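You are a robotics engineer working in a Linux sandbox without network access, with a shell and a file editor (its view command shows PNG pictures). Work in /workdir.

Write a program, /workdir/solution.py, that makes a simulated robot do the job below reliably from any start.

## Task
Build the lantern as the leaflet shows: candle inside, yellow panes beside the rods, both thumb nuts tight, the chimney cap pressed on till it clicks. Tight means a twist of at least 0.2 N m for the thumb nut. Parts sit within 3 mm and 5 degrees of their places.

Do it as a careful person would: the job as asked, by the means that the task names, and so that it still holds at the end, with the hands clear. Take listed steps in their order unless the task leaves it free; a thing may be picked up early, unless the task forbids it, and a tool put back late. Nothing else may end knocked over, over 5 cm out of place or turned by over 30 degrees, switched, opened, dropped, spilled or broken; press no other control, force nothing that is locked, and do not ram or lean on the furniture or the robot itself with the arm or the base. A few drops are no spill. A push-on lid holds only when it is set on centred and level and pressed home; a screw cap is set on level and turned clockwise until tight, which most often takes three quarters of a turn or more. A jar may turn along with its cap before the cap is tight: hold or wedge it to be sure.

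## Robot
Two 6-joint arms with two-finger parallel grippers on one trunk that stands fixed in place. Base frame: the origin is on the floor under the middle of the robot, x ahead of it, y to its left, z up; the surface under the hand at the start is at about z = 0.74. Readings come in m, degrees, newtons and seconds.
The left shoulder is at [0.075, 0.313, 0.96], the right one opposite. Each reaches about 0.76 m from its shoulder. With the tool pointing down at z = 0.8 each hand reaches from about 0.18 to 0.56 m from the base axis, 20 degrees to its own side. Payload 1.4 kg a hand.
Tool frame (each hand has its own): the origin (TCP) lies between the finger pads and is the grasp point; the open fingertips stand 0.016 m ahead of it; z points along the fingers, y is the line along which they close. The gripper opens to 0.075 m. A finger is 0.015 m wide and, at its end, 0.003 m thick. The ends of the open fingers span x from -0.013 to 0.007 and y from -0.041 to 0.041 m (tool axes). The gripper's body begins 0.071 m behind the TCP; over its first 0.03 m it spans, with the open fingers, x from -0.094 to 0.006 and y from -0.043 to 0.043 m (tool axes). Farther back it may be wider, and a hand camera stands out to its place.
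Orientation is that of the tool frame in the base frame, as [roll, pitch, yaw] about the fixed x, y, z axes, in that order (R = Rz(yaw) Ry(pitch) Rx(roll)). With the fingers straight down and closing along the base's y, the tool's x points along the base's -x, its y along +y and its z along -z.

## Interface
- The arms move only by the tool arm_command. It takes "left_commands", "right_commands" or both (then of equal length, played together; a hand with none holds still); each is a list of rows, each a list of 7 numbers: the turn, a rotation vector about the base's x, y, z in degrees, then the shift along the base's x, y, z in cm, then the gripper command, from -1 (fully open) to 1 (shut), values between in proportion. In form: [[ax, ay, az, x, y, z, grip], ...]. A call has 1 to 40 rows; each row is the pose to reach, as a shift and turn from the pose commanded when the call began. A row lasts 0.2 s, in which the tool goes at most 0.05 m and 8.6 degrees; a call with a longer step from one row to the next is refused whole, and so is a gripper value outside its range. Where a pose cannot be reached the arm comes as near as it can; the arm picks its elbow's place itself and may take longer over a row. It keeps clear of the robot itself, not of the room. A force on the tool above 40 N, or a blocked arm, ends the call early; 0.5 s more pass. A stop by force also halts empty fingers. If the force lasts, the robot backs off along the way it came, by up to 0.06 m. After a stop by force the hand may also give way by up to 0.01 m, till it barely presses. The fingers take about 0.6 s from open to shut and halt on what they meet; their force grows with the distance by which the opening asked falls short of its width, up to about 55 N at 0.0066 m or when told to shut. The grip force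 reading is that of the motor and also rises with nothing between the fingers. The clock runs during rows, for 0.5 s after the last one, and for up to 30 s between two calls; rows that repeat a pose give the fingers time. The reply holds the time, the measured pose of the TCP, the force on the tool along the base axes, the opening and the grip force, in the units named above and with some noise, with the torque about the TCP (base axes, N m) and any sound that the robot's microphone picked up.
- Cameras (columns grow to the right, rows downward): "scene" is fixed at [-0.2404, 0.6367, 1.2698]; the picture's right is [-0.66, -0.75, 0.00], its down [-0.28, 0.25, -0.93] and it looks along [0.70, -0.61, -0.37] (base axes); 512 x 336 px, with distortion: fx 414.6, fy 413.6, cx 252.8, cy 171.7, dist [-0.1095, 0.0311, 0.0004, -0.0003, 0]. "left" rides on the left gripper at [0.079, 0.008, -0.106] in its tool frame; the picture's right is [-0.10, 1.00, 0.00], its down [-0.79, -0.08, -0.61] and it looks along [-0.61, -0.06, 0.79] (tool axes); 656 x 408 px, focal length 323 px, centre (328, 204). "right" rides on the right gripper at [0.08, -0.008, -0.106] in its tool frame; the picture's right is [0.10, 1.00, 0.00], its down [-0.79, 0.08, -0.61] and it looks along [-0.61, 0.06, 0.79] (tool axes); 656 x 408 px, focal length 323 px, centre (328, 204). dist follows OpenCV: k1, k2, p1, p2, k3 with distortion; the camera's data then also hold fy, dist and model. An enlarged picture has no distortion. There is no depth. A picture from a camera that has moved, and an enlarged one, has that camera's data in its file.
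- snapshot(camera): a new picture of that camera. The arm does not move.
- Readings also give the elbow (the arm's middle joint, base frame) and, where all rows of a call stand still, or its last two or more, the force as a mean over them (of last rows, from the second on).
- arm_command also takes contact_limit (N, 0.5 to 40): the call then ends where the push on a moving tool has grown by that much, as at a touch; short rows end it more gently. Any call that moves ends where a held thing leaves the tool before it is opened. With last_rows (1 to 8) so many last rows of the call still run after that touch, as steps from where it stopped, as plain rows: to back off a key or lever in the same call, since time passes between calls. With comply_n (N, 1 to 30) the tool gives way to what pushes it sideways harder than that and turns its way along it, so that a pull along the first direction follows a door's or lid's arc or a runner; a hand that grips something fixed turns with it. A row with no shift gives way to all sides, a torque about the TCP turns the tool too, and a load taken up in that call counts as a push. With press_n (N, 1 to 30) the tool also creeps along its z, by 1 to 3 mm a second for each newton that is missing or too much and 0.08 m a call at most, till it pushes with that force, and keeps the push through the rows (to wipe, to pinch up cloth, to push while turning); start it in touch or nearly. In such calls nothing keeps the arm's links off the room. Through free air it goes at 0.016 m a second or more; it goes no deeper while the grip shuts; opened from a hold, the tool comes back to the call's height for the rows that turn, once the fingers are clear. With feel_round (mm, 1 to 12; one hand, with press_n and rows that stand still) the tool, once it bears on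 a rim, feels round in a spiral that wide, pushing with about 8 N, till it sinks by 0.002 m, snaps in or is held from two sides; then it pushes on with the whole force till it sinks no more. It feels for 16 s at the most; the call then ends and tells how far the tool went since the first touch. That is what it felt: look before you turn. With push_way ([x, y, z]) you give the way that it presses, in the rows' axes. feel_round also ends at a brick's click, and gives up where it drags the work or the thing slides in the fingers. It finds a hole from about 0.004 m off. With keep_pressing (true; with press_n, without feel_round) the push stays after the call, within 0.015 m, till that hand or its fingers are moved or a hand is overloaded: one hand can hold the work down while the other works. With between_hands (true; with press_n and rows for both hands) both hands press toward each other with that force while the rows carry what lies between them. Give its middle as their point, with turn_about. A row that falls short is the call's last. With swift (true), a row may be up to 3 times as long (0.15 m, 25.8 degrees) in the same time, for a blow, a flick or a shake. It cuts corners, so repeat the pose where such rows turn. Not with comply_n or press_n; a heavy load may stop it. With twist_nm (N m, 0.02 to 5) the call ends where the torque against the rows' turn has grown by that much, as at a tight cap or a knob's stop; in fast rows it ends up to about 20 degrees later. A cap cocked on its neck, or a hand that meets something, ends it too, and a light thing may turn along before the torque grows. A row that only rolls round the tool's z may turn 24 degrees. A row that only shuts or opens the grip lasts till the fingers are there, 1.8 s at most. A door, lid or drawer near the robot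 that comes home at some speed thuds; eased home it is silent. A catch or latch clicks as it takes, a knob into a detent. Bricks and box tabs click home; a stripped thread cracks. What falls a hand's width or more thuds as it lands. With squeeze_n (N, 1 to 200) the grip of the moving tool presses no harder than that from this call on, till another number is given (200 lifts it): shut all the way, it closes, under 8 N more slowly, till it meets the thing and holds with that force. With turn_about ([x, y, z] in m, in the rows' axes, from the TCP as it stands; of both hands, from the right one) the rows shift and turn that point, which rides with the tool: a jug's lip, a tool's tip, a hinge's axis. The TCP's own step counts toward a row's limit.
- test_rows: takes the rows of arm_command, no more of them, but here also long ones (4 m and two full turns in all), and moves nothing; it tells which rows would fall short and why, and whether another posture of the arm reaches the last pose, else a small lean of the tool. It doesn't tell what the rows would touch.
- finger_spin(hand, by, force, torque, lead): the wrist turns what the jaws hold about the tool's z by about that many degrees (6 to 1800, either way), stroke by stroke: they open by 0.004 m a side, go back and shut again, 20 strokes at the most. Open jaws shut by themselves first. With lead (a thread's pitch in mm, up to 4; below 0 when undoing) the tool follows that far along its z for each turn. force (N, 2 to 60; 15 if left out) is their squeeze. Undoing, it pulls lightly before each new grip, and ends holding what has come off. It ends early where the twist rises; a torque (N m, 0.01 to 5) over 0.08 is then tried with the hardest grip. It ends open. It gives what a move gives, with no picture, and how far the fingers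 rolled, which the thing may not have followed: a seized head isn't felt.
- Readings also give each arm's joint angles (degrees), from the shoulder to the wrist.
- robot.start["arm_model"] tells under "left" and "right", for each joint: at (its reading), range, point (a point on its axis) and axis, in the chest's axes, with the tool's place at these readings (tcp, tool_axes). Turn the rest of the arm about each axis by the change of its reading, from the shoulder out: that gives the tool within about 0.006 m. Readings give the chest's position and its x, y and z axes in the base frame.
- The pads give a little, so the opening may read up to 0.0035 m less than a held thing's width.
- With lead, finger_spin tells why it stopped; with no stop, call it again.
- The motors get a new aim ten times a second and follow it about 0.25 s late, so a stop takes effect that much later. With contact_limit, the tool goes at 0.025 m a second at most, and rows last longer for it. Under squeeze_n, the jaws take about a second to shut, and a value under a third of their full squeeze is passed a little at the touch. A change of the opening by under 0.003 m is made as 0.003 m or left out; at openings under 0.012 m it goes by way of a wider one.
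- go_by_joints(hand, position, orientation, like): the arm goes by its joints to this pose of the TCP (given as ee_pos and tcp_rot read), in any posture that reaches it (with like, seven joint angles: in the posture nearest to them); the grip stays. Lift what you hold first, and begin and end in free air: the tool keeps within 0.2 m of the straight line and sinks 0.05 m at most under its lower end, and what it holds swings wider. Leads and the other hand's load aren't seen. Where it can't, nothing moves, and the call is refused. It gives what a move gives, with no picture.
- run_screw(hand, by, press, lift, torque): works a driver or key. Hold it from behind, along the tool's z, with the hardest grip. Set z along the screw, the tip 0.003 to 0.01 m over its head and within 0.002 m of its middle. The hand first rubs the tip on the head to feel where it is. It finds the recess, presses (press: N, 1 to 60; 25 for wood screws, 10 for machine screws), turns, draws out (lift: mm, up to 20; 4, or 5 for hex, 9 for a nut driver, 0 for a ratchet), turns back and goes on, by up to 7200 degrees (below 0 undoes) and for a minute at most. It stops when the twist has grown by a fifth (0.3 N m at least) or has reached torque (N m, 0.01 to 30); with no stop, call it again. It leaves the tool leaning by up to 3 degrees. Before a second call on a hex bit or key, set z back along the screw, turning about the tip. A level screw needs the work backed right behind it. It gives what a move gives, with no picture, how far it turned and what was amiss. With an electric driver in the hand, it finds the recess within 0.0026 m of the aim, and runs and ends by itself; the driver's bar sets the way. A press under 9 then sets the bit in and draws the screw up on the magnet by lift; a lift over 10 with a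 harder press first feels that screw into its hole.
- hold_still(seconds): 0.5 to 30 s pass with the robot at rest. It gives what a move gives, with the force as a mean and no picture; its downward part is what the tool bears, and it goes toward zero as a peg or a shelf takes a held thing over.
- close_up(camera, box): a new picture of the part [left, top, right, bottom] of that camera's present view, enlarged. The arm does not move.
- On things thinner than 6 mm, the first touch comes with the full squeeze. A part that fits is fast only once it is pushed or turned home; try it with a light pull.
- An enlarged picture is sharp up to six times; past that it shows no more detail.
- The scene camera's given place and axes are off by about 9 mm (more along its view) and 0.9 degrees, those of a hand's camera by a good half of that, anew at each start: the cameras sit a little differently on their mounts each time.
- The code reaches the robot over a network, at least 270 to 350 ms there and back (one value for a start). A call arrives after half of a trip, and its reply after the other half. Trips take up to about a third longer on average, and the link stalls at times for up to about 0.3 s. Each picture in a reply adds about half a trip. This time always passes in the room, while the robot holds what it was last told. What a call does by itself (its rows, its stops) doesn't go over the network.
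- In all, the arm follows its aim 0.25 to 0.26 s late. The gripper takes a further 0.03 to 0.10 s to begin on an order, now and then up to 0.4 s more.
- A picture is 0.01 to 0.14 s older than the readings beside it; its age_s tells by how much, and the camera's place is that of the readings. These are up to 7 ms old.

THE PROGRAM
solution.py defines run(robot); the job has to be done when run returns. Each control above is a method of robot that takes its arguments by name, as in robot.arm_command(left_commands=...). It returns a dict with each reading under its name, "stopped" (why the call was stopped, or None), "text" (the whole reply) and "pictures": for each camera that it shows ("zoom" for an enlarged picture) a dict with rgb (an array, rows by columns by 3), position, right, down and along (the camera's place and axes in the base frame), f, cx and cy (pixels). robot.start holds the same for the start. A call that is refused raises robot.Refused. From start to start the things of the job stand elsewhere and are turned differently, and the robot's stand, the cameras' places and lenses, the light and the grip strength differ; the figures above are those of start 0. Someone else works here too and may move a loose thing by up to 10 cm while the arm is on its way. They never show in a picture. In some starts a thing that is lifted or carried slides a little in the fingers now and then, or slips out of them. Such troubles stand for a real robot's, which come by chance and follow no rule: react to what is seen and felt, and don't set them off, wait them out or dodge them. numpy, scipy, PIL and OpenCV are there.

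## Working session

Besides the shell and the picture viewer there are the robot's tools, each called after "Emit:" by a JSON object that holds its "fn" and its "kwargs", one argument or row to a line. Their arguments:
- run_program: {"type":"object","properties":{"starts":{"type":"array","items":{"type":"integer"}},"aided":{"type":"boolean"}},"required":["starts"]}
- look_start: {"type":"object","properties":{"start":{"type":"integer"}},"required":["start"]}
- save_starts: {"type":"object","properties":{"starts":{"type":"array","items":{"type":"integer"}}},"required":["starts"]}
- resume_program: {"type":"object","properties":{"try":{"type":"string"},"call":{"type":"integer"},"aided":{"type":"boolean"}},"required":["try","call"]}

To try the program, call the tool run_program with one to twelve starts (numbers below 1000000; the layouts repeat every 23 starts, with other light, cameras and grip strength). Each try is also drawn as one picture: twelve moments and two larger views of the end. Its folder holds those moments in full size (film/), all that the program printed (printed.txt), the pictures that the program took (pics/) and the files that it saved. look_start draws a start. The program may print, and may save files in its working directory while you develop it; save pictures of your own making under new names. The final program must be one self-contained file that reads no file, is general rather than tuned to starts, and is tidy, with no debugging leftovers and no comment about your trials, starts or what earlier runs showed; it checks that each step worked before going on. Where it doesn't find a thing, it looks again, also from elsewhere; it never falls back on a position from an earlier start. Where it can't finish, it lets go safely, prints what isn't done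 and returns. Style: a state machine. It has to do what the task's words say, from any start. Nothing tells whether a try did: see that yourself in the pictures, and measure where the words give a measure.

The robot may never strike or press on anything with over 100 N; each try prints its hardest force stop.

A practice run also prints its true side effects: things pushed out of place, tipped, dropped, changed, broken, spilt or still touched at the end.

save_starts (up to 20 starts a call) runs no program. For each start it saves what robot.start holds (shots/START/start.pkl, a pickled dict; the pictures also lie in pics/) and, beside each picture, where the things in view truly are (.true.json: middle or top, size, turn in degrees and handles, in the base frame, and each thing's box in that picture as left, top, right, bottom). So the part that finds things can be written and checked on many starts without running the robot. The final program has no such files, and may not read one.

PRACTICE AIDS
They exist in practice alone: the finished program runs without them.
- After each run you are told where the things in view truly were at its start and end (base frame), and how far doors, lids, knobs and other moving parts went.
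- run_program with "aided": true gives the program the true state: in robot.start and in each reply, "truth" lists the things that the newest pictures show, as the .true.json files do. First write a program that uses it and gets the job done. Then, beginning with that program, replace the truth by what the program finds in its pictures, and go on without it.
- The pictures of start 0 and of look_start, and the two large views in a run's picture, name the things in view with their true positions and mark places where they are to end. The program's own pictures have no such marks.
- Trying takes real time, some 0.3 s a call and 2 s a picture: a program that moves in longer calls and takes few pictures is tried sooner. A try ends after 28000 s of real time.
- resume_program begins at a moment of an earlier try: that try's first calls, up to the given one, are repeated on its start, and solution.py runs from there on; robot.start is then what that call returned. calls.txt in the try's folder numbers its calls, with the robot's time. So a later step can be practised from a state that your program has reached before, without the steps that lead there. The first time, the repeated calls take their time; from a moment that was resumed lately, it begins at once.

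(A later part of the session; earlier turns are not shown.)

```bash
cd /workdir && wc -l src/* && cat src/75_fitting*
```

```text
    16 src/00_head.py
   127 src/10_geometry.py
    69 src/20_kinematics.py
   150 src/30_shapes.py
   108 src/35_parts.py
   294 src/40_vision.py
   139 src/50_calibration.py
   161 src/55_arm.py
   218 src/60_workplace.py
   283 src/65_finding.py
   183 src/70_handling.py
   249 src/75_fitting.py
   214 src/80_job.py
  2211 total
# ---------------------------------------------------------------- fitting parts

SPARE_SPOTS = [(0.3, -0.27), (0.3, -0.34), (0.24, -0.22), (0.3, -0.41), (0.3, 0.27), (0.3, 0.34)]

# Where the parts go on the base (x, y and z in millimetres, and yaw), how high above its place
# a part first meets the lantern, and the tilts of the tool with which it may be put there.
Fitting = namedtuple("Fitting", "places entry tilts hands")
FITTINGS = {
    "candle": Fitting([(0, 0, 24, 0)], 10 * MM, TILTS[:7], "left or right"),
    "post": Fitting([(50 * i, 50 * j, 6, 0) for i, j in QUARTERS], 18 * MM, TILTS[:7], "left"),
    "red pane": Fitting([(0, 50 * j, 24, 0) for j in SIDES], 106 * MM, TILTS[:7], "left"),
    "yellow pane": Fitting([(50 * i, 0, 24, 90) for i in SIDES], 106 * MM, TILTS[:7], "left"),
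    "roof": Fitting([(0, 0, 130.3, 0)], 15.7 * MM, TILTS[:9], "right"),
    "nut": Fitting([(80.1 * i, 0, 134, 0) for i in SIDES], 12 * MM, (0,), "left or right"),
    "cap": Fitting([(0, 0, 180.4, 0)], 12.4 * MM, (0,), "left or right")}


def places_of(name):
    return [flat_pose(x * MM, y * MM, z * MM, yaw) for x, y, z, yaw in FITTINGS[name].places]


class Fitter(Handler):
    """Puts parts into their places, while the other hand's camera watches."""

    def spare_places(self, thing):
        """Free places on the table for a part: upright ones, then those in which it lies."""
        others = self.obstacles(thing)
        for lean, (x, y) in itertools.product((0, 90), SPARE_SPOTS):
            R = turn(Z * 90) @ turn(Y * lean) if lean else np.eye(3)
            low = (thing.shape.corners @ R.T)[:, 2].min()
            T = pose((x, y, TABLE - low), R)
            if min(gap_between(thing.shape, T, o.shape, o.pose, 0.04) for o in others) > 0.039:
                yield T

    def set_aside(self, thing):
        """Set a part down where it is out of the way and easy to take."""
        for target in self.spare_places(thing):
            plan = self.plan(thing, target, self.arms)
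            if plan:
                self.pick_up(thing, plan)
                self.put_down(plan.arm, plan.end)
                return
        raise Trouble(f"no way to take the {thing.kind.name}")

    def put_away(self, arm):
        """Set the held part down on a spare place, in whatever grip it is."""
        thing = arm.held
        for T, spin in itertools.product(self.spare_places(thing), range(0, 360, 30)):
            T = turned(T, turn(Z * spin), apply(T, thing.shape.middle))
            if self.strain(arm, thing.kind, T @ inverse(thing.local), arm.opening, self.obstacles(thing)) < 9:
                return self.put_down(arm, T)
        raise Trouble(f"no room to put the {thing.kind.name} down")

    def put_down(self, arm, T):
        thing = arm.held
        tool = T @ inverse(thing.local)
        self.travel(arm, rise(tool, 18 * MM), exact=True)
        arm.move(rise(tool, -4 * MM), 4 * MM)
        thing.put(shifted(T, level(origin(thing.pose) - origin(T))))
        self.let_go(thing.kind, arm)

    def shove(self, thing, way, arms):
        """Slide a thing along a way, or along its first half; or else clear that way first."""
        in_the_way = self.sweeps(thing, way)
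        if in_the_way:
            if in_the_way[0].kind.name not in FITTINGS:
                raise Trouble(f"the {in_the_way[0].kind.name} is in the way")
            return self.set_aside(in_the_way[0])
        for part in (way, way[:len(way) // 2 + 1]):
            plans = self.plan_slide(thing, part, arms)
            if plans:
                return self.slide(thing, part, plans)
        raise Trouble(f"no way to take hold of the {thing.kind.name}")

    def holding(self, arm, place, height):
        """The tool's pose that has the held part so high over its place."""
        return rise(self.base.pose @ place, height) @ inverse(arm.held.local)

    def offset(self, thing, place):
        """Where a part is from its place."""
        return origin(thing.pose) - origin(self.base.pose @ place)

    def engaged(self, thing, place):
        """Whether a part has gone into its place, if not yet all the way."""
        offset, entry = self.offset(thing, place), FITTINGS[thing.kind.name].entry
        return length(level(offset)) < 4 * MM and offset[2] < entry - 3.5 * MM and lean_of(thing.pose) < 4

    def watching(self, arm, place, T):
        """A pose from which the other hand sees the held part from the side, the tool being at T."""
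        thing, watcher = arm.held, self.other(arm)
        points = apply(T @ thing.local, thing.shape.skin)
        points = points[points[:, 2] < points[:, 2].min() + 30 * MM]
        if thing.shape is ROOF:
            points = np.vstack([points, points - Z * 0.1])
        handy = heading(self.base.centre - ROOTS[watcher.hand])
        azimuth = handy + np.clip(wrap(heading(T[:3, 1]) - handy, 180), -30, 30)
        return self.vantage(watcher, [thing], points, 0.27, 36, azimuth, beside=[T, self.holding(arm, place, 0)])

    def stand_by(self, arm, place):
        """Bring the held part over its place, and the other hand to where it sees it."""
        watcher, thing = self.other(arm), arm.held
        if self.engaged(thing, place):
            return self.travel(watcher, self.watching(arm, place, arm.pose), ask_way=False)
        T = self.holding(arm, place, FITTINGS[thing.kind.name].entry + 14 * MM)
        view = self.watching(arm, place, T)
        self.travel(watcher, view)
        self.travel(arm, T)
        self.travel(watcher, view, ask_way=False)

    def observe(self, arm, thing, doubts):
        """Where both cameras show a part that is at or over the lantern; None if they don't."""
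        viewers, pictures, T = (self.other(arm), arm), [], thing.pose
        points = np.vstack([apply(T, thing.shape.corners), apply(self.base.pose, BASE.corners)])
        for viewer in viewers:
            pictures.append(self.look(viewer, points, 2.5))
            self.anchor(viewer, pictures[-1])
        if min(picture.slack for picture in pictures) > 1 * MM:
            self.base.lost = True
            raise Trouble("the base is not where it was")
        for viewer, picture in zip(viewers, pictures):
            picture.blockers = self.blockers(viewer, [thing])
        T, fits = thing.pose, []
        for doubt in doubts:
            starts = [locate(picture, thing.shape, T, doubt, 0.8).pose for picture in pictures]
            fits.append(fit_edges(pictures, thing.shape, T, doubt, starts, (6, 4, 3)))
            if fits[-1].share > 0.8:
                break
        fit = max(fits, key=lambda fit: fit.share)
        note(f"observe {thing.kind.name}", pictures, thing.shape, fit, step_between(T, fit.pose), against_truth(self, thing, fit.pose), Quiet((T, doubts)))  #DBG
        return fit.pose if fit.share > 0.62 else None

    def measure(self, arm):
        """Find how the held part truly lies in the fingers, between which it may have slid."""
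        thing = arm.held
        rates = frame_rates(arm.pose, thing.pose)
        sliding = rates @ spread(vec(2, 0, 2) * MM, vec(0, 2, 0)) @ rates.T
        T = self.observe(arm, thing, [spread(1.5 * MM, 1) + sliding * much for much in (1, 16)])
        if T is None:
            raise Trouble(f"the {thing.kind.name} is not seen in the fingers")
        thing.put(T, arm)

    def lift_clear(self, arm, place):
        """If the held part touches its place, raise it off."""
        offset = self.offset(arm.held, place)
        short = FITTINGS[arm.held.kind.name].entry + 7.5 * MM - offset[2]
        if short > 5 * MM and length(level(offset)) < 20 * MM:
            arm.move(rise(arm.pose, short), 5 * MM)

    def poise(self, arm, place):
        """Bring the held part to rest exactly over its place."""
        thing = arm.held
        height = FITTINGS[thing.kind.name].entry + 4.5 * MM
        self.lift_clear(arm, place)
        for _ in range(3):
            arm.settle(arm.line(self.holding(arm, place, height), 6 * MM), Arm.GENTLY)
            say("poised", self.offset(thing, place) * 1e3 - Z * height * 1e3)  #DBG
            if length(level(self.offset(thing, place))) < 0.7 * MM:
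                break

    def seat(self, arm, place):
        """Lower the held part into its place as far as it goes lightly, looking after each move."""
        thing, entry = arm.held, FITTINGS[arm.held.kind.name].entry
        before, beyond = math.inf, 5 * MM
        for _ in range(8):
            self.measure(arm)
            height = self.offset(thing, place)[2]
            if not self.engaged(thing, place):
                self.poise(arm, place)
                arm.move(self.holding(arm, place, entry - 10 * MM), 2.5 * MM)
            elif thing.shape in (NUT, CAP) or height < 1.5 * MM or before - 0.6 * MM < height < 3 * MM:
                return
            else:
                arm.move(self.holding(arm, place, -beyond), 6 * MM)
                before, beyond = height, beyond + 4 * MM
            say("lowered", self.offset(thing, place) * 1e3, (arm.q - arm.goal).round(2).tolist())  #DBG
        raise Trouble(f"the {thing.kind.name} does not go home")

    def stroke(self, arm, place):
        """Joint angles, a degree apart, by which the hand can turn a nut clockwise."""
        nut, G = rise(self.base.pose @ place, 1.5 * MM), grips(KINDS["nut"], (0,))[0][1][0]
        joints = [arm.joints(nut @ flat_pose(0, 0, 0, -yaw) @ G) for yaw in range(720)]
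        runs = itertools.groupby(joints, key=lambda q: joint_room(q) > 4)
        run = max((list(run) for possible, run in runs if possible), key=len, default=[])
        if len(run) < 45:
            raise Trouble(f"the {arm.hand} arm has no room to turn the nut")
        return run[max(0, len(run) - 169) // 2:][:169]

    def regrasp(self, arm, stroke, squeeze):
        """Open the fingers, go back to the start of a stroke and shut them on the nut again."""
        kind, here = arm.held.kind, np.argmin([abs(q[5] - arm.q[5]) for q in stroke])
        arm.goal = arm.q
        arm.set_fingers(wide_for(kind))
        arm.settle(stroke[:here + 1:21][::-1], Arm.GENTLY, swift=True)
        arm.shut(squeeze)
        if not arm.grips(kind):
            raise Trouble("the fingers missed the nut")

    def screw_down(self, arm, place):
        """Run the nut down quickly with a grip that can slip, then turn it tight slowly."""
        kind, stroke = arm.held.kind, self.stroke(arm, place)
        for _ in range(3600 // len(stroke)):
            self.regrasp(arm, stroke, kind.squeeze)
            torque = arm.twist(stroke[::14], 0.15, swift=True)
            say("stroke", len(stroke), torque, arm.opening, arm.pose, (arm.q - arm.goal).round(2).tolist(), arm.q.round(1).tolist())  #DBG
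            if torque > 0.2 or not arm.grips(kind) or abs(arm.q[5] - stroke[-1][5]) > 20:
                self.regrasp(arm, stroke, 200)
                torque = arm.twist(stroke[:40], 0.3)
                say("tighten", torque, arm.q[5] - stroke[0][5], arm.opening, arm.pose)  #DBG
                self.look(arm); say([(t["centre"], t["yaw"], t["foot_top_z"]) for t in truth("nut") if t["centre"][2] > 0.8])  #DBG
                if torque > 0.3 or abs(arm.q[5] - stroke[39][5]) > 5:
                    return
        raise Trouble("the nut does not get tight")

    def press_home(self, arm):
        """Press the cap straight down, harder and harder till it clicks."""
        q = arm.q
        for force in range(6, 40, 4):
            reply = arm.play([q] * 3, -Z * force)
            say("press", force, arm.pose, (arm.q - q).round(2).tolist(), [l for l in reply["text"].splitlines() if "left_" not in l and "right_" not in l and "chest" not in l], reply[arm.hand + "_force"])  #DBG
            if "click" in reply["text"]:
                return
        raise Trouble("the cap does not click")

    def settled(self, thing, T, place):
        """Take a part that is seen at T as fitted, if that is its place; tells if it is."""
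        thing.put(T)
        thing.fitted = self.engaged(thing, place) and length(self.offset(thing, place)) < 3.2 * MM
        if thing.fitted:
            x, y, _ = apply(inverse(self.base.pose), origin(T))
            exact = flat_pose(x, y, place[2, 3], yaw_of(T) - yaw_of(self.base.pose))
            thing.parent, thing.local = self.base, exact if thing.shape is ROOF else place
        return thing.fitted

    def release(self, arm, place):
        """Let go of a part that is home, and see that it stays there."""
        thing, home = arm.held, self.base.pose @ place
        thing.put(home)
        self.let_go(thing.kind, arm)
        T = self.observe(arm, thing, [spread(1.5 * MM, 1), spread(8 * MM, 5)])
        thing.lost = T is None
        if T is None or not self.settled(thing, T, place):
            raise Trouble(f"the {thing.kind.name} did not stay in its place")

    def open_places(self, name):
        taken = [origin(thing.local) for thing in self.named(name) if thing.fitted]
        return [T for T in places_of(name) if all(length(origin(T) - spot) > 20 * MM for spot in taken)]

    def loose(self, name):
        return [thing for thing in self.named(name) if not thing.fitted]
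```

```bash
cd /workdir && cat src/80_job*
```

```text
# ---------------------------------------------------------------- the job

WORK_SPOT, RACK_NEAR = (0.285, -0.02), 0.455
PATIENCE = 40  # steps in which no part gets fitted


class Job(Fitter):
    """The state machine: each state does one step and names the next."""

    def __init__(self, robot):
        super().__init__(robot)
        self.part = self.place = self.way = self.rack_home = None
        self.things.append(Thing(KINDS["base"], np.eye(4), self.calibration))
        self.surveyed, self.steps = False, 0

    def work(self, state):
        while state != "done":
            if checkpoint(self, state): break  #DBG
            self.steps += 1
            try:
                state = getattr(self, state)() if self.steps < PATIENCE else self.give_up()
            except (Trouble, self.robot.Refused) as trouble:
                say("TROUBLE", state, trouble)  #DBG
                print(f"{state}: {trouble}")
                state, self.setbacks = "recover", self.setbacks + 1

    def survey(self):
        """Learn how the arms and cameras truly sit, by looking at the fingers and at the base."""
        for arm in self.arms:
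            self.see_fingers(arm)
        self.park(self.left)
        self.find_base()
        for arm in (self.right, self.left):
            seen = [self.view_base(arm, *view) for view in ((0, 50), (-40, 45), (40, 55), (0, 72))]
            self.park(arm)
            if sum(seen) < 3:
                raise Trouble("the base is not seen well")
        self.surveyed, self.base.lost = True, False
        return "find"

    def find(self):
        """Look for all that has not been found yet, or has been lost."""
        if self.base.lost:
            free = [arm for arm in self.arms if not arm.held]
            self.base.lost = not all([self.view_base(arm, 0, 40) for arm in free])
            if self.base.lost:
                self.find_base()
            return "find"
        if not self.named("rack"):
            self.stock_rack()
        if self.rack.lost:
            self.rack.put(self.find_fixture(self.left, self.rack.kind, self.frame(self.rack)[1], self.rack))
            self.rack.lost = False
        for thing in [thing for thing in self.things if thing.lost]:
            self.trace(thing)
        for name in ("roof", "board"):
            if not self.named(name):
                self.things.append(Thing(KINDS[name], self.find_fixture(self.right, KINDS[name], KINDS[name].shape)))
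        missing = [name for name, fitting in FITTINGS.items() for _ in fitting.places[len(self.named(name)):]]
        if missing:
            self.find_small(missing)
        return "insert" if self.part and self.part.parent in self.arms else "choose"

    def trace(self, thing):
        """See if a lost part is in its place on the base or back in the rack; else forget it."""
        self.things.remove(thing)
        thing.lost, name = False, thing.kind.name
        for place in self.open_places(name):
            if length(level(self.offset(thing, place))) < 25 * MM:
                T = self.seen_at(thing.kind, self.base.pose @ place)
                if T is not None:
                    self.settled(thing, T, place)
                    thing.fitted &= thing.shape not in (NUT, CAP)
                    return self.things.append(thing)
        if thing.slot is not None and self.seen_at(thing.kind, self.rack.pose @ thing.slot) is not None:
            thing.parent, thing.local = self.rack, thing.slot
            self.things.append(thing)

    def stock_rack(self):
        """Find the rack, and tell its panes apart by their colour."""
        posts = [pose(vec(x, -66, 10) * MM) for x in RACK_ROW]
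        panes = [flat_pose(x * MM, 40 * MM, 10 * MM, 90) for x in RACK_ROW]
        full = Shape().add(RACK, np.eye(4))
        for slot in posts:
            full.add(POST, slot)
        rack = Thing(KINDS["rack"], self.find_fixture(self.left, KINDS["rack"], full))
        picture = self.look(self.left)
        strip = [(x * MM, 0, z * MM) for x in range(-35, 36, 5) for z in (85, 90, 95)]
        panes.sort(key=lambda slot: picture.redness(apply(rack.pose @ slot, strip)))
        say("redness", [round(picture.redness(apply(rack.pose @ slot, strip)), 2) for slot in panes], [slot[0, 3] for slot in panes])  #DBG
        self.things.append(rack)
        for name, slot in zip(["post"] * 4 + ["yellow pane"] * 2 + ["red pane"] * 2, posts + panes):
            self.things.append(Thing(KINDS[name], slot, rack))
            self.things[-1].slot = slot

    def recover(self):
        """After trouble, let go of all but a part that is on its way to the lantern."""
        for arm in self.arms:
            thing = arm.held
            gripped = thing and arm.grips(thing.kind)
            if gripped and (thing is not self.part or self.way is None):
                self.put_away(arm)
            elif gripped and not (thing.shape is NUT and self.engaged(thing, self.place)):
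                self.lift_clear(arm, self.place)
            elif arm.busy_with:
                if thing:
                    thing.put(thing.pose)
                    thing.lost = True
                self.let_go(arm.busy_with, arm)
        return "find" if self.surveyed else "survey"

    def way_to_work(self):
        """Poses that take the base back toward the robot, then sideways and round to the work spot."""
        (x, y, _), yaw = origin(self.base.pose), yaw_of(self.base.pose)
        askew = wrap(90 - yaw, 180)
        change = vec(WORK_SPOT[0] - x, WORK_SPOT[1] - y, askew - np.clip(askew, -12, 12))
        count = int(np.abs(change * (1, 1, 2 * MM)).sum() / 0.035) + 2
        return [flat_pose(x + change[0] * (1 - (1 - s) ** 2), y + change[1] * s ** 2, TABLE, yaw + change[2] * s ** 2)
                for s in np.linspace(0, 1, count)]

    def draw_base(self):
        self.way = None
        self.shove(self.base, self.way_to_work(), self.arms)
        return "choose"

    def choose(self):
        """Name the next step of the leaflet."""
        name = next((name for name in FITTINGS if self.open_places(name)), None)
        leeway = 3 if any(thing.fitted for thing in self.things) else 1
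        if self.loose("roof") and not near(self.base.pose, self.way_to_work()[-1], 12 * MM * leeway, 6 * leeway):
            return "draw_base"
        if name in ("roof", None) and self.rack_home is not None:
            return "return_rack"
        if name is None:
            return "withdraw"
        fitting = FITTINGS[name]
        arms = [arm for arm in self.arms if arm.hand in fitting.hands]
        self.part, self.place = min(itertools.product(self.loose(name), self.open_places(name)), key=lambda pair: (
            not self.engaged(*pair), pair[0].centre[0], -length(apply(self.base.pose, origin(pair[1])) - ROOTS[arms[-1].hand])))
        self.way = self.plan(self.part, self.base.pose @ self.place, arms, fitting.tilts, fitting.entry + LIFT / 2)
        if self.part.parent is self.rack and self.rack.pose[0, 3] > RACK_NEAR + 12 * MM:
            if self.way is None or len(self.loose("post")) < 2:
                return "draw_rack"
        return "fetch" if self.way else "regrip"

    def draw_rack(self):
        x, y, _ = origin(self.rack.pose)
        if self.rack_home is None:
            self.rack_home = self.rack.pose
        self.move_rack(flat_pose(RACK_NEAR, max(y, 0.21), TABLE, np.clip(yaw_of(self.rack.pose), -20, 15)))
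        return "choose"

    def return_rack(self):
        self.move_rack(self.rack_home)
        if near(self.rack.pose, self.rack_home, 15 * MM, 12):
            self.rack_home = None
        return "choose"

    def move_rack(self, T):
        self.way = None
        count = int(length(origin(T) - origin(self.rack.pose)) / 0.03) + 2
        self.shove(self.rack, [between(self.rack.pose, T, s) for s in np.linspace(0, 1, count)], [self.left])

    def regrip(self):
        self.set_aside(self.part)
        return "choose"

    def fetch(self):
        self.place = inverse(self.base.pose) @ self.way.end
        self.pick_up(self.part, self.way, 0 if self.engaged(self.part, self.place) else LIFT)
        return "insert"

    def insert(self):
        arm = self.part.parent
        self.stand_by(arm, self.place)
        self.seat(arm, self.place)
        return {"nut": "tighten", "cap": "press"}.get(self.part.kind.name, "leave")

    def tighten(self):
        arm = self.part.parent
        self.park(self.other(arm))
        self.screw_down(arm, self.place)
        arm.relax()
        self.stand_by(arm, self.place)
        return "leave"

    def press(self):
        self.press_home(self.part.parent)
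        return "leave"

    def leave(self):
        self.release(self.part.parent, self.place)
        self.steps = self.setbacks = 0
        return "choose"

    def withdraw(self):
        for arm in self.arms:
            self.park(arm)
        return "done"

    def give_up(self):
        """Put down what the hands hold, draw them back and tell what is not done."""
        self.way = None
        for step in (self.recover, self.withdraw):
            try:
                step()
            except (Trouble, self.robot.Refused) as trouble:
                print(f"give_up: {trouble}")
        print("Not done:", ", ".join(name for name in FITTINGS for _ in self.open_places(name)))
        return "done"


def run(robot):
    Job(robot).work("survey")
```

```bash
cd /workdir && cat src/55_arm* src/60_workplace*
```

```text
# ---------------------------------------------------------------- the arms


class Trouble(Exception):
    """A step went wrong in a way that another attempt may put right."""


Lens = namedtuple("Lens", "size f centre")


def read_tool(reply, hand):
    R = Rotation.from_euler("xyz", reply[f"{hand}_tcp_rot"], degrees=True).as_matrix()
    return pose(reply[f"{hand}_ee_pos"], R)


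def read_camera(data):
    axes = np.column_stack([data["right"], data["down"], data["along"]])
    return pose(data["position"], Rotation.from_matrix(axes).as_matrix())


class Arm:
    """One arm. Its joints are springs with friction: forces are made by aiming past the wanted
    angles, and a fading shake frees the joints where the tool has to stand exactly."""

    SHAKE = vec(1, 1, -1, 1, 1, 1)
    FADE = (1, -0.85, 0.7, -0.6, 0.5, -0.4, 0.3, -0.2, 0.1, 0)
    FRICTION = vec(0.15, 0.6, 0.2, 0.2, 0.1, 0.1)
    GENTLY = 0.5
    OPEN = 75 * MM

    def __init__(self, robot, hand, calibration):
        self.robot, self.hand, self.calibration = robot, hand, calibration
        self.held, self.busy_with, self.grip = None, None, -1.0
        data = robot.start["pictures"][hand]
        self.lens = Lens(vec(*np.shape(data["rgb"])[1::-1]), data["f"], vec(data["cx"], data["cy"]))
        self.read(robot.start)
        self.take_stock()

    def read(self, reply):
        self.q = backward(self.hand, read_tool(reply, self.hand))
        self.opening, self.moment = reply[f"{self.hand}_opening"], reply[f"{self.hand}_moment"]

    def take_stock(self):
        """Go on from the measured pose."""
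        self.goal, self.commanded = self.q, forward(self.hand, self.q)

    @property
    def pose(self):
        return self.calibration.tool(self.hand, self.q)

    @property
    def aimed(self):
        """The pose that the tool was last sent to."""
        return self.calibration.tool(self.hand, self.goal)

    @property
    def camera(self):
        return self.calibration.camera(self.hand, self.q)

    @property
    def shape(self):
        return hand_shape(self.opening, True)

    def joints(self, T):
        return self.calibration.joints(self.hand, T)

    def room(self, T):
        return joint_room(self.joints(T))

    def aim(self, q, push=(0, 0, 0), at=(0, 0, 0)):
        """The pose to command so that at the angles q the tool bears its load and pushes."""
        torques = joint_torques(self.hand, q, push, at)
        if self.held:
            centre = apply(self.held.local, self.held.shape.middle)
            torques += joint_torques(self.hand, q, Z * self.held.kind.weight, centre)
        return forward(self.hand, np.clip(q + torques / JOINT_SPRING, JOINT_LOW, JOINT_HIGH))

    def row(self, aim, start):
        rotation = turn_of(aim[:3, :3] @ start[:3, :3].T)
        return [float(v) for v in (*rotation, *100 * (origin(aim) - origin(start)), self.grip)]

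    def play(self, joints, push=(0, 0, 0), at=(0, 0, 0), **options):
        self.goal = joints[-1]
        return send({self: [self.aim(q, push, at) for q in joints]}, **options)

    def line(self, T, stride, start=None):
        """Joint angles along a straight line, a stride apart."""
        start = self.aimed if start is None else start
        step = step_between(start, T)
        count = int(max(length(step[:3]), length(step[3:]) * 4 * MM) / stride) + 1
        return [self.joints(between(start, T, (k + 1) / count)) for k in range(count)]

    def move(self, T, stride=15 * MM, **options):
        """Go straight to a pose, leading each joint by what its friction would hold it back."""
        joints = self.line(T, stride)
        lead = self.FRICTION * np.clip((joints[-1] - self.q) / 0.5, -1, 1)
        self.play([q + lead for q in joints], **options)
        self.goal = joints[-1]

    def settle(self, lead_in, size=1.0, **options):
        """Go along the joint angles and come to rest exactly on the last; for free air only."""
        q = lead_in[-1]
        self.play([*lead_in, *(q + size * f * self.SHAKE for f in self.FADE)], **options)
        miss = self.q - q
        trust = np.clip(np.abs(miss).max() / 0.3 - 0.3, 0.2, 1)
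        self.commanded = forward(self.hand, backward(self.hand, self.commanded) + trust * miss)
        return length(origin(self.pose) - origin(self.aimed))

    def relax(self):
        """Stop pushing on whatever the tool touches."""
        self.play([self.q] * 2)

    def twist(self, joints, torque, **options):
        """Turn what is held clockwise along the joint angles, bearing lightly on it, till its
        resistance has grown by the torque; gives the torque that is then felt."""
        try:
            self.play(joints, -2 * Z, twist_nm=torque, **options)
        except Trouble as stop:
            say("twist stop", stop)  #DBG
        return self.moment[2]

    def grips(self, kind):
        """Whether the fingers are shut on something as thick as this kind of thing."""
        return self.grip > 0.99 and max(kind.width - 4, kind.width / 2) < self.opening / MM < kind.width + 3

    def grip_for(self, opening):
        return float(np.clip(1 - 2 * opening / self.OPEN, -1, 1))

    def set_fingers(self, opening, **options):
        self.grip = self.grip_for(opening)
        self.play([self.goal], **options)

    def shut(self, squeeze):
        self.set_fingers(0, squeeze_n=squeeze)
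        self.play([self.goal] * 2)


def send(moves, **options):
    """Command each arm's list of poses, all arms together; gives the last reply."""
    arms, longest = list(moves), vec(0.045, 7.5) * (3 if options.get("swift") else 1)
    stages = [[arm.commanded for arm in arms]]
    for aims in zip(*moves.values()):
        pairs = list(zip(stages[-1], aims))
        steps = np.array([step_between(*pair) for pair in pairs]).reshape(-1, 2, 3)
        count = int((np.linalg.norm(steps, axis=2) / longest).max()) + 1
        stages += [[between(*pair, (k + 1) / count) for pair in pairs] for k in range(count)]
    while len(stages) > 1:
        rows = np.array([[arm.row(aim, arm.commanded) for arm, aim in zip(arms, aims)]
                         for aims in stages[1:41]])
        count = int((np.linalg.norm(rows[:, :, :3], axis=2).max(1) < 175).cumprod().sum())
        commands = {f"{arm.hand}_commands": rows[:count, k].tolist() for k, arm in enumerate(arms)}
        reply, stages = arms[0].robot.arm_command(**commands, **options), stages[count:]
        stopped = reply["stopped"] or next((key for key in reply if "out of reach" in key), None)
        for arm, aim in zip(arms, stages[0]):
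            arm.commanded = aim
            arm.read(reply)
            if stopped:
                arm.take_stock()
        if stopped:
            raise Trouble(stopped)
    return reply
# ---------------------------------------------------------------- the workplace


class Thing:
    """A part or a fixture; it rides on its parent, which may be another thing or an arm."""

    def __init__(self, kind, T, parent=None):
        self.kind, self.shape = kind, kind.shape
        self.parent, self.local, self.fitted, self.lost = parent, T, False, False
        self.slot = None

    @property
    def pose(self):
        return self.local if self.parent is None else self.parent.pose @ self.local

    @property
    def centre(self):
        return apply(self.pose, self.shape.middle)

    def put(self, T, parent=None):
        self.local, self.parent = T if parent is None else inverse(parent.pose) @ T, parent


class Workplace:
    """The two arms and the things that are known to be around them; plans moves between them."""

    MARGIN, LIMBS_APART = 22 * MM, 140 * MM
    CLEAR_SIGHT = 20.0

    def __init__(self, robot):
        self.robot = robot
        self.calibration = Calibration({
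            hand: inverse(read_tool(robot.start, hand)) @ read_camera(robot.start["pictures"][hand])
            for hand in ROOTS})
        self.left, self.right = self.arms = [Arm(robot, hand, self.calibration) for hand in ROOTS]
        self.things, self.setbacks, self.chance = [], 0, np.random.default_rng(0)

    def other(self, arm):
        return self.right if arm is self.left else self.left

    def named(self, name):
        return [thing for thing in self.things if thing.kind.name == name]

    @property
    def base(self):
        return self.named("base")[0]

    @property
    def rack(self):
        return self.named("rack")[0]

    def group(self, thing):
        """A thing with all that rides on it."""
        return [other for other in self.things if thing in (other, other.parent)]

    def whole(self, thing):
        """What a thing stands in, or else the thing itself."""
        return thing.parent if thing.parent in self.things else thing

    def obstacles(self, *ignored):
        return [Blocker(PLATFORM, np.eye(4), 10 * MM), Blocker(TRUNK, np.eye(4), 0),
                *(Blocker(thing.shape, thing.pose, 0) for thing in self.things if thing not in ignored)]

    def other_hand(self, arm):
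        other = self.other(arm)
        return Blocker(other.shape, other.pose, 30 * MM)

    def gap(self, bodies, T, obstacles, limit=MARGIN):
        """How far bodies (shape and pose on the tool) stay from everything, the tool being at T."""
        gap = limit
        for shape, local in bodies:
            place = T @ local
            gap = min(gap, apply(place, shape.corners)[:, 2].min() - TABLE)
            for other in obstacles:
                reach = max(gap, 1 * MM) + other.margin
                gap = min(gap, gap_between(shape, place, other.shape, other.pose, reach) - other.margin)
        return gap

    def elbow_room(self, arm, q, beside):
        """How far an arm at the angles q stays from the other arm at the angles beside."""
        return cdist(limbs(arm.hand, q), limbs(self.other(arm).hand, beside)).min() - self.LIMBS_APART

    @staticmethod
    def bodies(arm):
        return [(arm.shape, np.eye(4))] + ([(arm.held.shape, arm.held.local)] if arm.held else [])

    def route(self, arm, goal):
        """Joint angles that take the tool to the goal, clear of everything; None if no way is found."""
        bodies, obstacles = self.bodies(arm), [*self.obstacles(arm.held), self.other_hand(arm)]
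        first, last, ends = arm.goal, arm.joints(goal), [arm.aimed, goal]

        def clearance(q, T):
            return min(self.gap(bodies, T, obstacles), self.elbow_room(arm, q, self.other(arm).q))

        end_gaps = [clearance(q, T) - 3 * MM for q, T in zip((first, last), ends)]
        if end_gaps[1] < -3 * MM:
            return None
        lowest = min(T[2, 3] for T in ends) - 5 * MM

        def free(q):
            T = self.calibration.tool(arm.hand, q)
            needed = min(self.MARGIN, *(gap + 0.15 * length(origin(T) - origin(end))
                                        for gap, end in zip(end_gaps, ends)))
            return T[2, 3] > lowest and T[0, 3] < 0.72 and clearance(q, T) > needed - 0.1 * MM

        stops = [arm.joints(rise(T, height)) for T in ends for height in (0.02, 0.04, 0.07, 0.1, 0.15)]
        stops += [first + share * (last - first) + self.chance.normal((0, -0.5, -0.3, 0, 0, 0)) * size
                  for share, size in itertools.product((0, 0.5, 1), np.geomspace(4, 30, 40))]
        return shortest_way(np.vstack([first, last, np.clip(stops, JOINT_LOW + 2, JOINT_HIGH - 2)]), free)

    def travel(self, arm, T, exact=False, ask_way=True):
        if not exact and near(arm.aimed, T, 5 * MM, 2):
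            return
        path = self.route(arm, T)
        if path is None and ask_way:
            self.park(self.other(arm))
            path = self.route(arm, T)
        if path is None:
            raise Trouble(f"no free way for the {arm.hand} arm")
        if exact:
            arm.settle(path)
        else:
            arm.play(path)

    def park(self, arm):
        self.travel(arm, pose((0.29, ROOTS[arm.hand][1], 1.04), tool_axes(0, 20)), ask_way=False)

    def vantage(self, arm, subject, points, distance, elevation, azimuth=None, tried=(), beside=()):
        """A pose of the tool from which its camera shows the points, unlike the views tried and
        clear of the other hand at the poses beside. After setbacks the choice varies."""
        target, mount = points.mean(0), self.calibration.mount(arm.hand)
        if azimuth is None:
            azimuth = heading(target - ROOTS[arm.hand])
        options = []
        for turned_by, steep, stretch, roll in itertools.product(
                range(-120, 121, 15), range(22, 90, 8), (0.8, 1, 1.2, 1.45, 1.75), range(-70, 71, 35)):
            sight = toward(azimuth + turned_by, -steep)
            cost = np.square([turned_by / 35, (steep - elevation) / 16, math.log(stretch) / 0.3, roll / 45]).sum()
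            cost += sum(8 * math.exp((sight @ old - 1) / 0.06) for old in tried)
            cost += self.chance.random() * min(2 * self.setbacks, 6)
            options.append((cost, sight, roll, target - sight * distance * stretch))
        other = self.other(arm)
        bodies, postures = self.bodies(arm), [other.joints(T) for T in beside]
        obstacles = [*self.obstacles(arm.held), *(Blocker(other.shape, T, 15 * MM) for T in beside)]
        blockers = [*self.blockers(arm, subject)[1:], *(Blocker(other.shape, T, 0) for T in beside[:1])]
        foreground = np.array([(target[0] - 0.07, target[1], TABLE)])
        best, least = None, math.inf
        for cost, sight, roll, eye in sorted(options, key=lambda option: option[0]):
            if cost >= least:
                break
            R = turn(sight * roll) @ tool_axes(heading(sight), angle_between(sight, -Z) - self.CLEAR_SIGHT)
            T = pose(eye - R @ origin(mount), R)
            q = arm.joints(T)
            if (joint_room(q) > 5 and all(self.elbow_room(arm, q, posture) > 0.03 for posture in postures)
                    and self.gap(bodies, T, obstacles, 0.03) > 0.029):
                cost += 12 * hidden(eye, points, blockers).mean() + 6 * PLATFORM.hides(eye, foreground, 0)[0]
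                if cost < least:
                    best, least = T, cost
        if best is None:
            raise Trouble(f"no place for the {arm.hand} arm to look from")
        return best

    def blockers(self, arm, subject):
        """What may hide the subject's things from an arm's camera."""
        other = self.other(arm)
        return [Blocker(other.shape, other.pose, 6 * MM), Blocker(PLATFORM, np.eye(4), 8 * MM),
                *(Blocker(thing.shape, thing.pose, 1 * MM) for thing in self.things
                  if thing not in subject and thing.shape is not BOARD)]

    def look(self, arm, points=None, most=4.0):
        """A picture from the arm's camera, enlarged as far as the points stay in it."""
        if points is None:
            data = self.robot.snapshot(camera=arm.hand)["pictures"][arm.hand]
        else:
            box = zoom_box(arm.lens, arm.camera, points, most)
            data = self.robot.close_up(camera=arm.hand, box=box)["pictures"]["zoom"]
        given = self.calibration.given_mounts[arm.hand]
        arm.q = backward(arm.hand, read_camera(data) @ inverse(given))
        picture = Picture(data, arm.camera)
        picture.mask_out(hand_shape(arm.opening), arm.pose, picture.f / 60)
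        picture.tag = (arm.hand, self.robot.calls, arm.q)  #DBG
        return picture


def shortest_way(stops, free):
    """The shortest way from the first of these joint angles to the second, by way of any others."""
    strides = (stops[:, None] - stops) / JOINT_STRIDE
    costs, counts = np.linalg.norm(strides, axis=2) + 1, np.abs(strides).max(2).astype(int) + 1

    @lru_cache(maxsize=None)
    def passable(a, b):
        steps = np.linspace(stops[a], stops[b], 2 * counts[a, b] + 1)[1:-1]
        return all(free(steps[k]) for k in np.argsort((np.arange(len(steps)) * 0.618 + 0.5) % 1))

    for stop in range(2, len(stops)):
        if not passable(0, 1) and not free(stops[stop]):
            costs[stop] = costs[:, stop] = np.inf
    for _ in range(500):
        onward, legs = dijkstra(costs, indices=1, return_predecessors=True)[1], []
        if onward[0] < 0:
            break
        while not legs or legs[-1][1] != 1:
            start = legs[-1][1] if legs else 0
            legs.append((start, onward[start]))
        blocked = next((leg for leg in legs if not passable(*leg)), None)
        if blocked is None:
            return [q for a, b in legs for q in np.linspace(stops[a], stops[b], counts[a, b] + 1)][1:]
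        costs[blocked] = costs[blocked[::-1]] = np.inf
    return None


def zoom_box(lens, place, points, most):
    size, seen = lens.size, apply(inverse(place), points)
    pixels = seen[:, :2] / np.maximum(seen[:, 2:], 0.02) * lens.f + lens.centre
    low, high = np.clip(pixels.min(0) - 14, 0, size), np.clip(pixels.max(0) + 14, 0, size)
    half = size / 2 * np.clip(((high - low) / size).max(), 1 / most, 0.98)
    middle = np.clip((low + high) / 2, half, size - half)
    return [float(v) for v in (*(middle - half), *(middle + half))]
```

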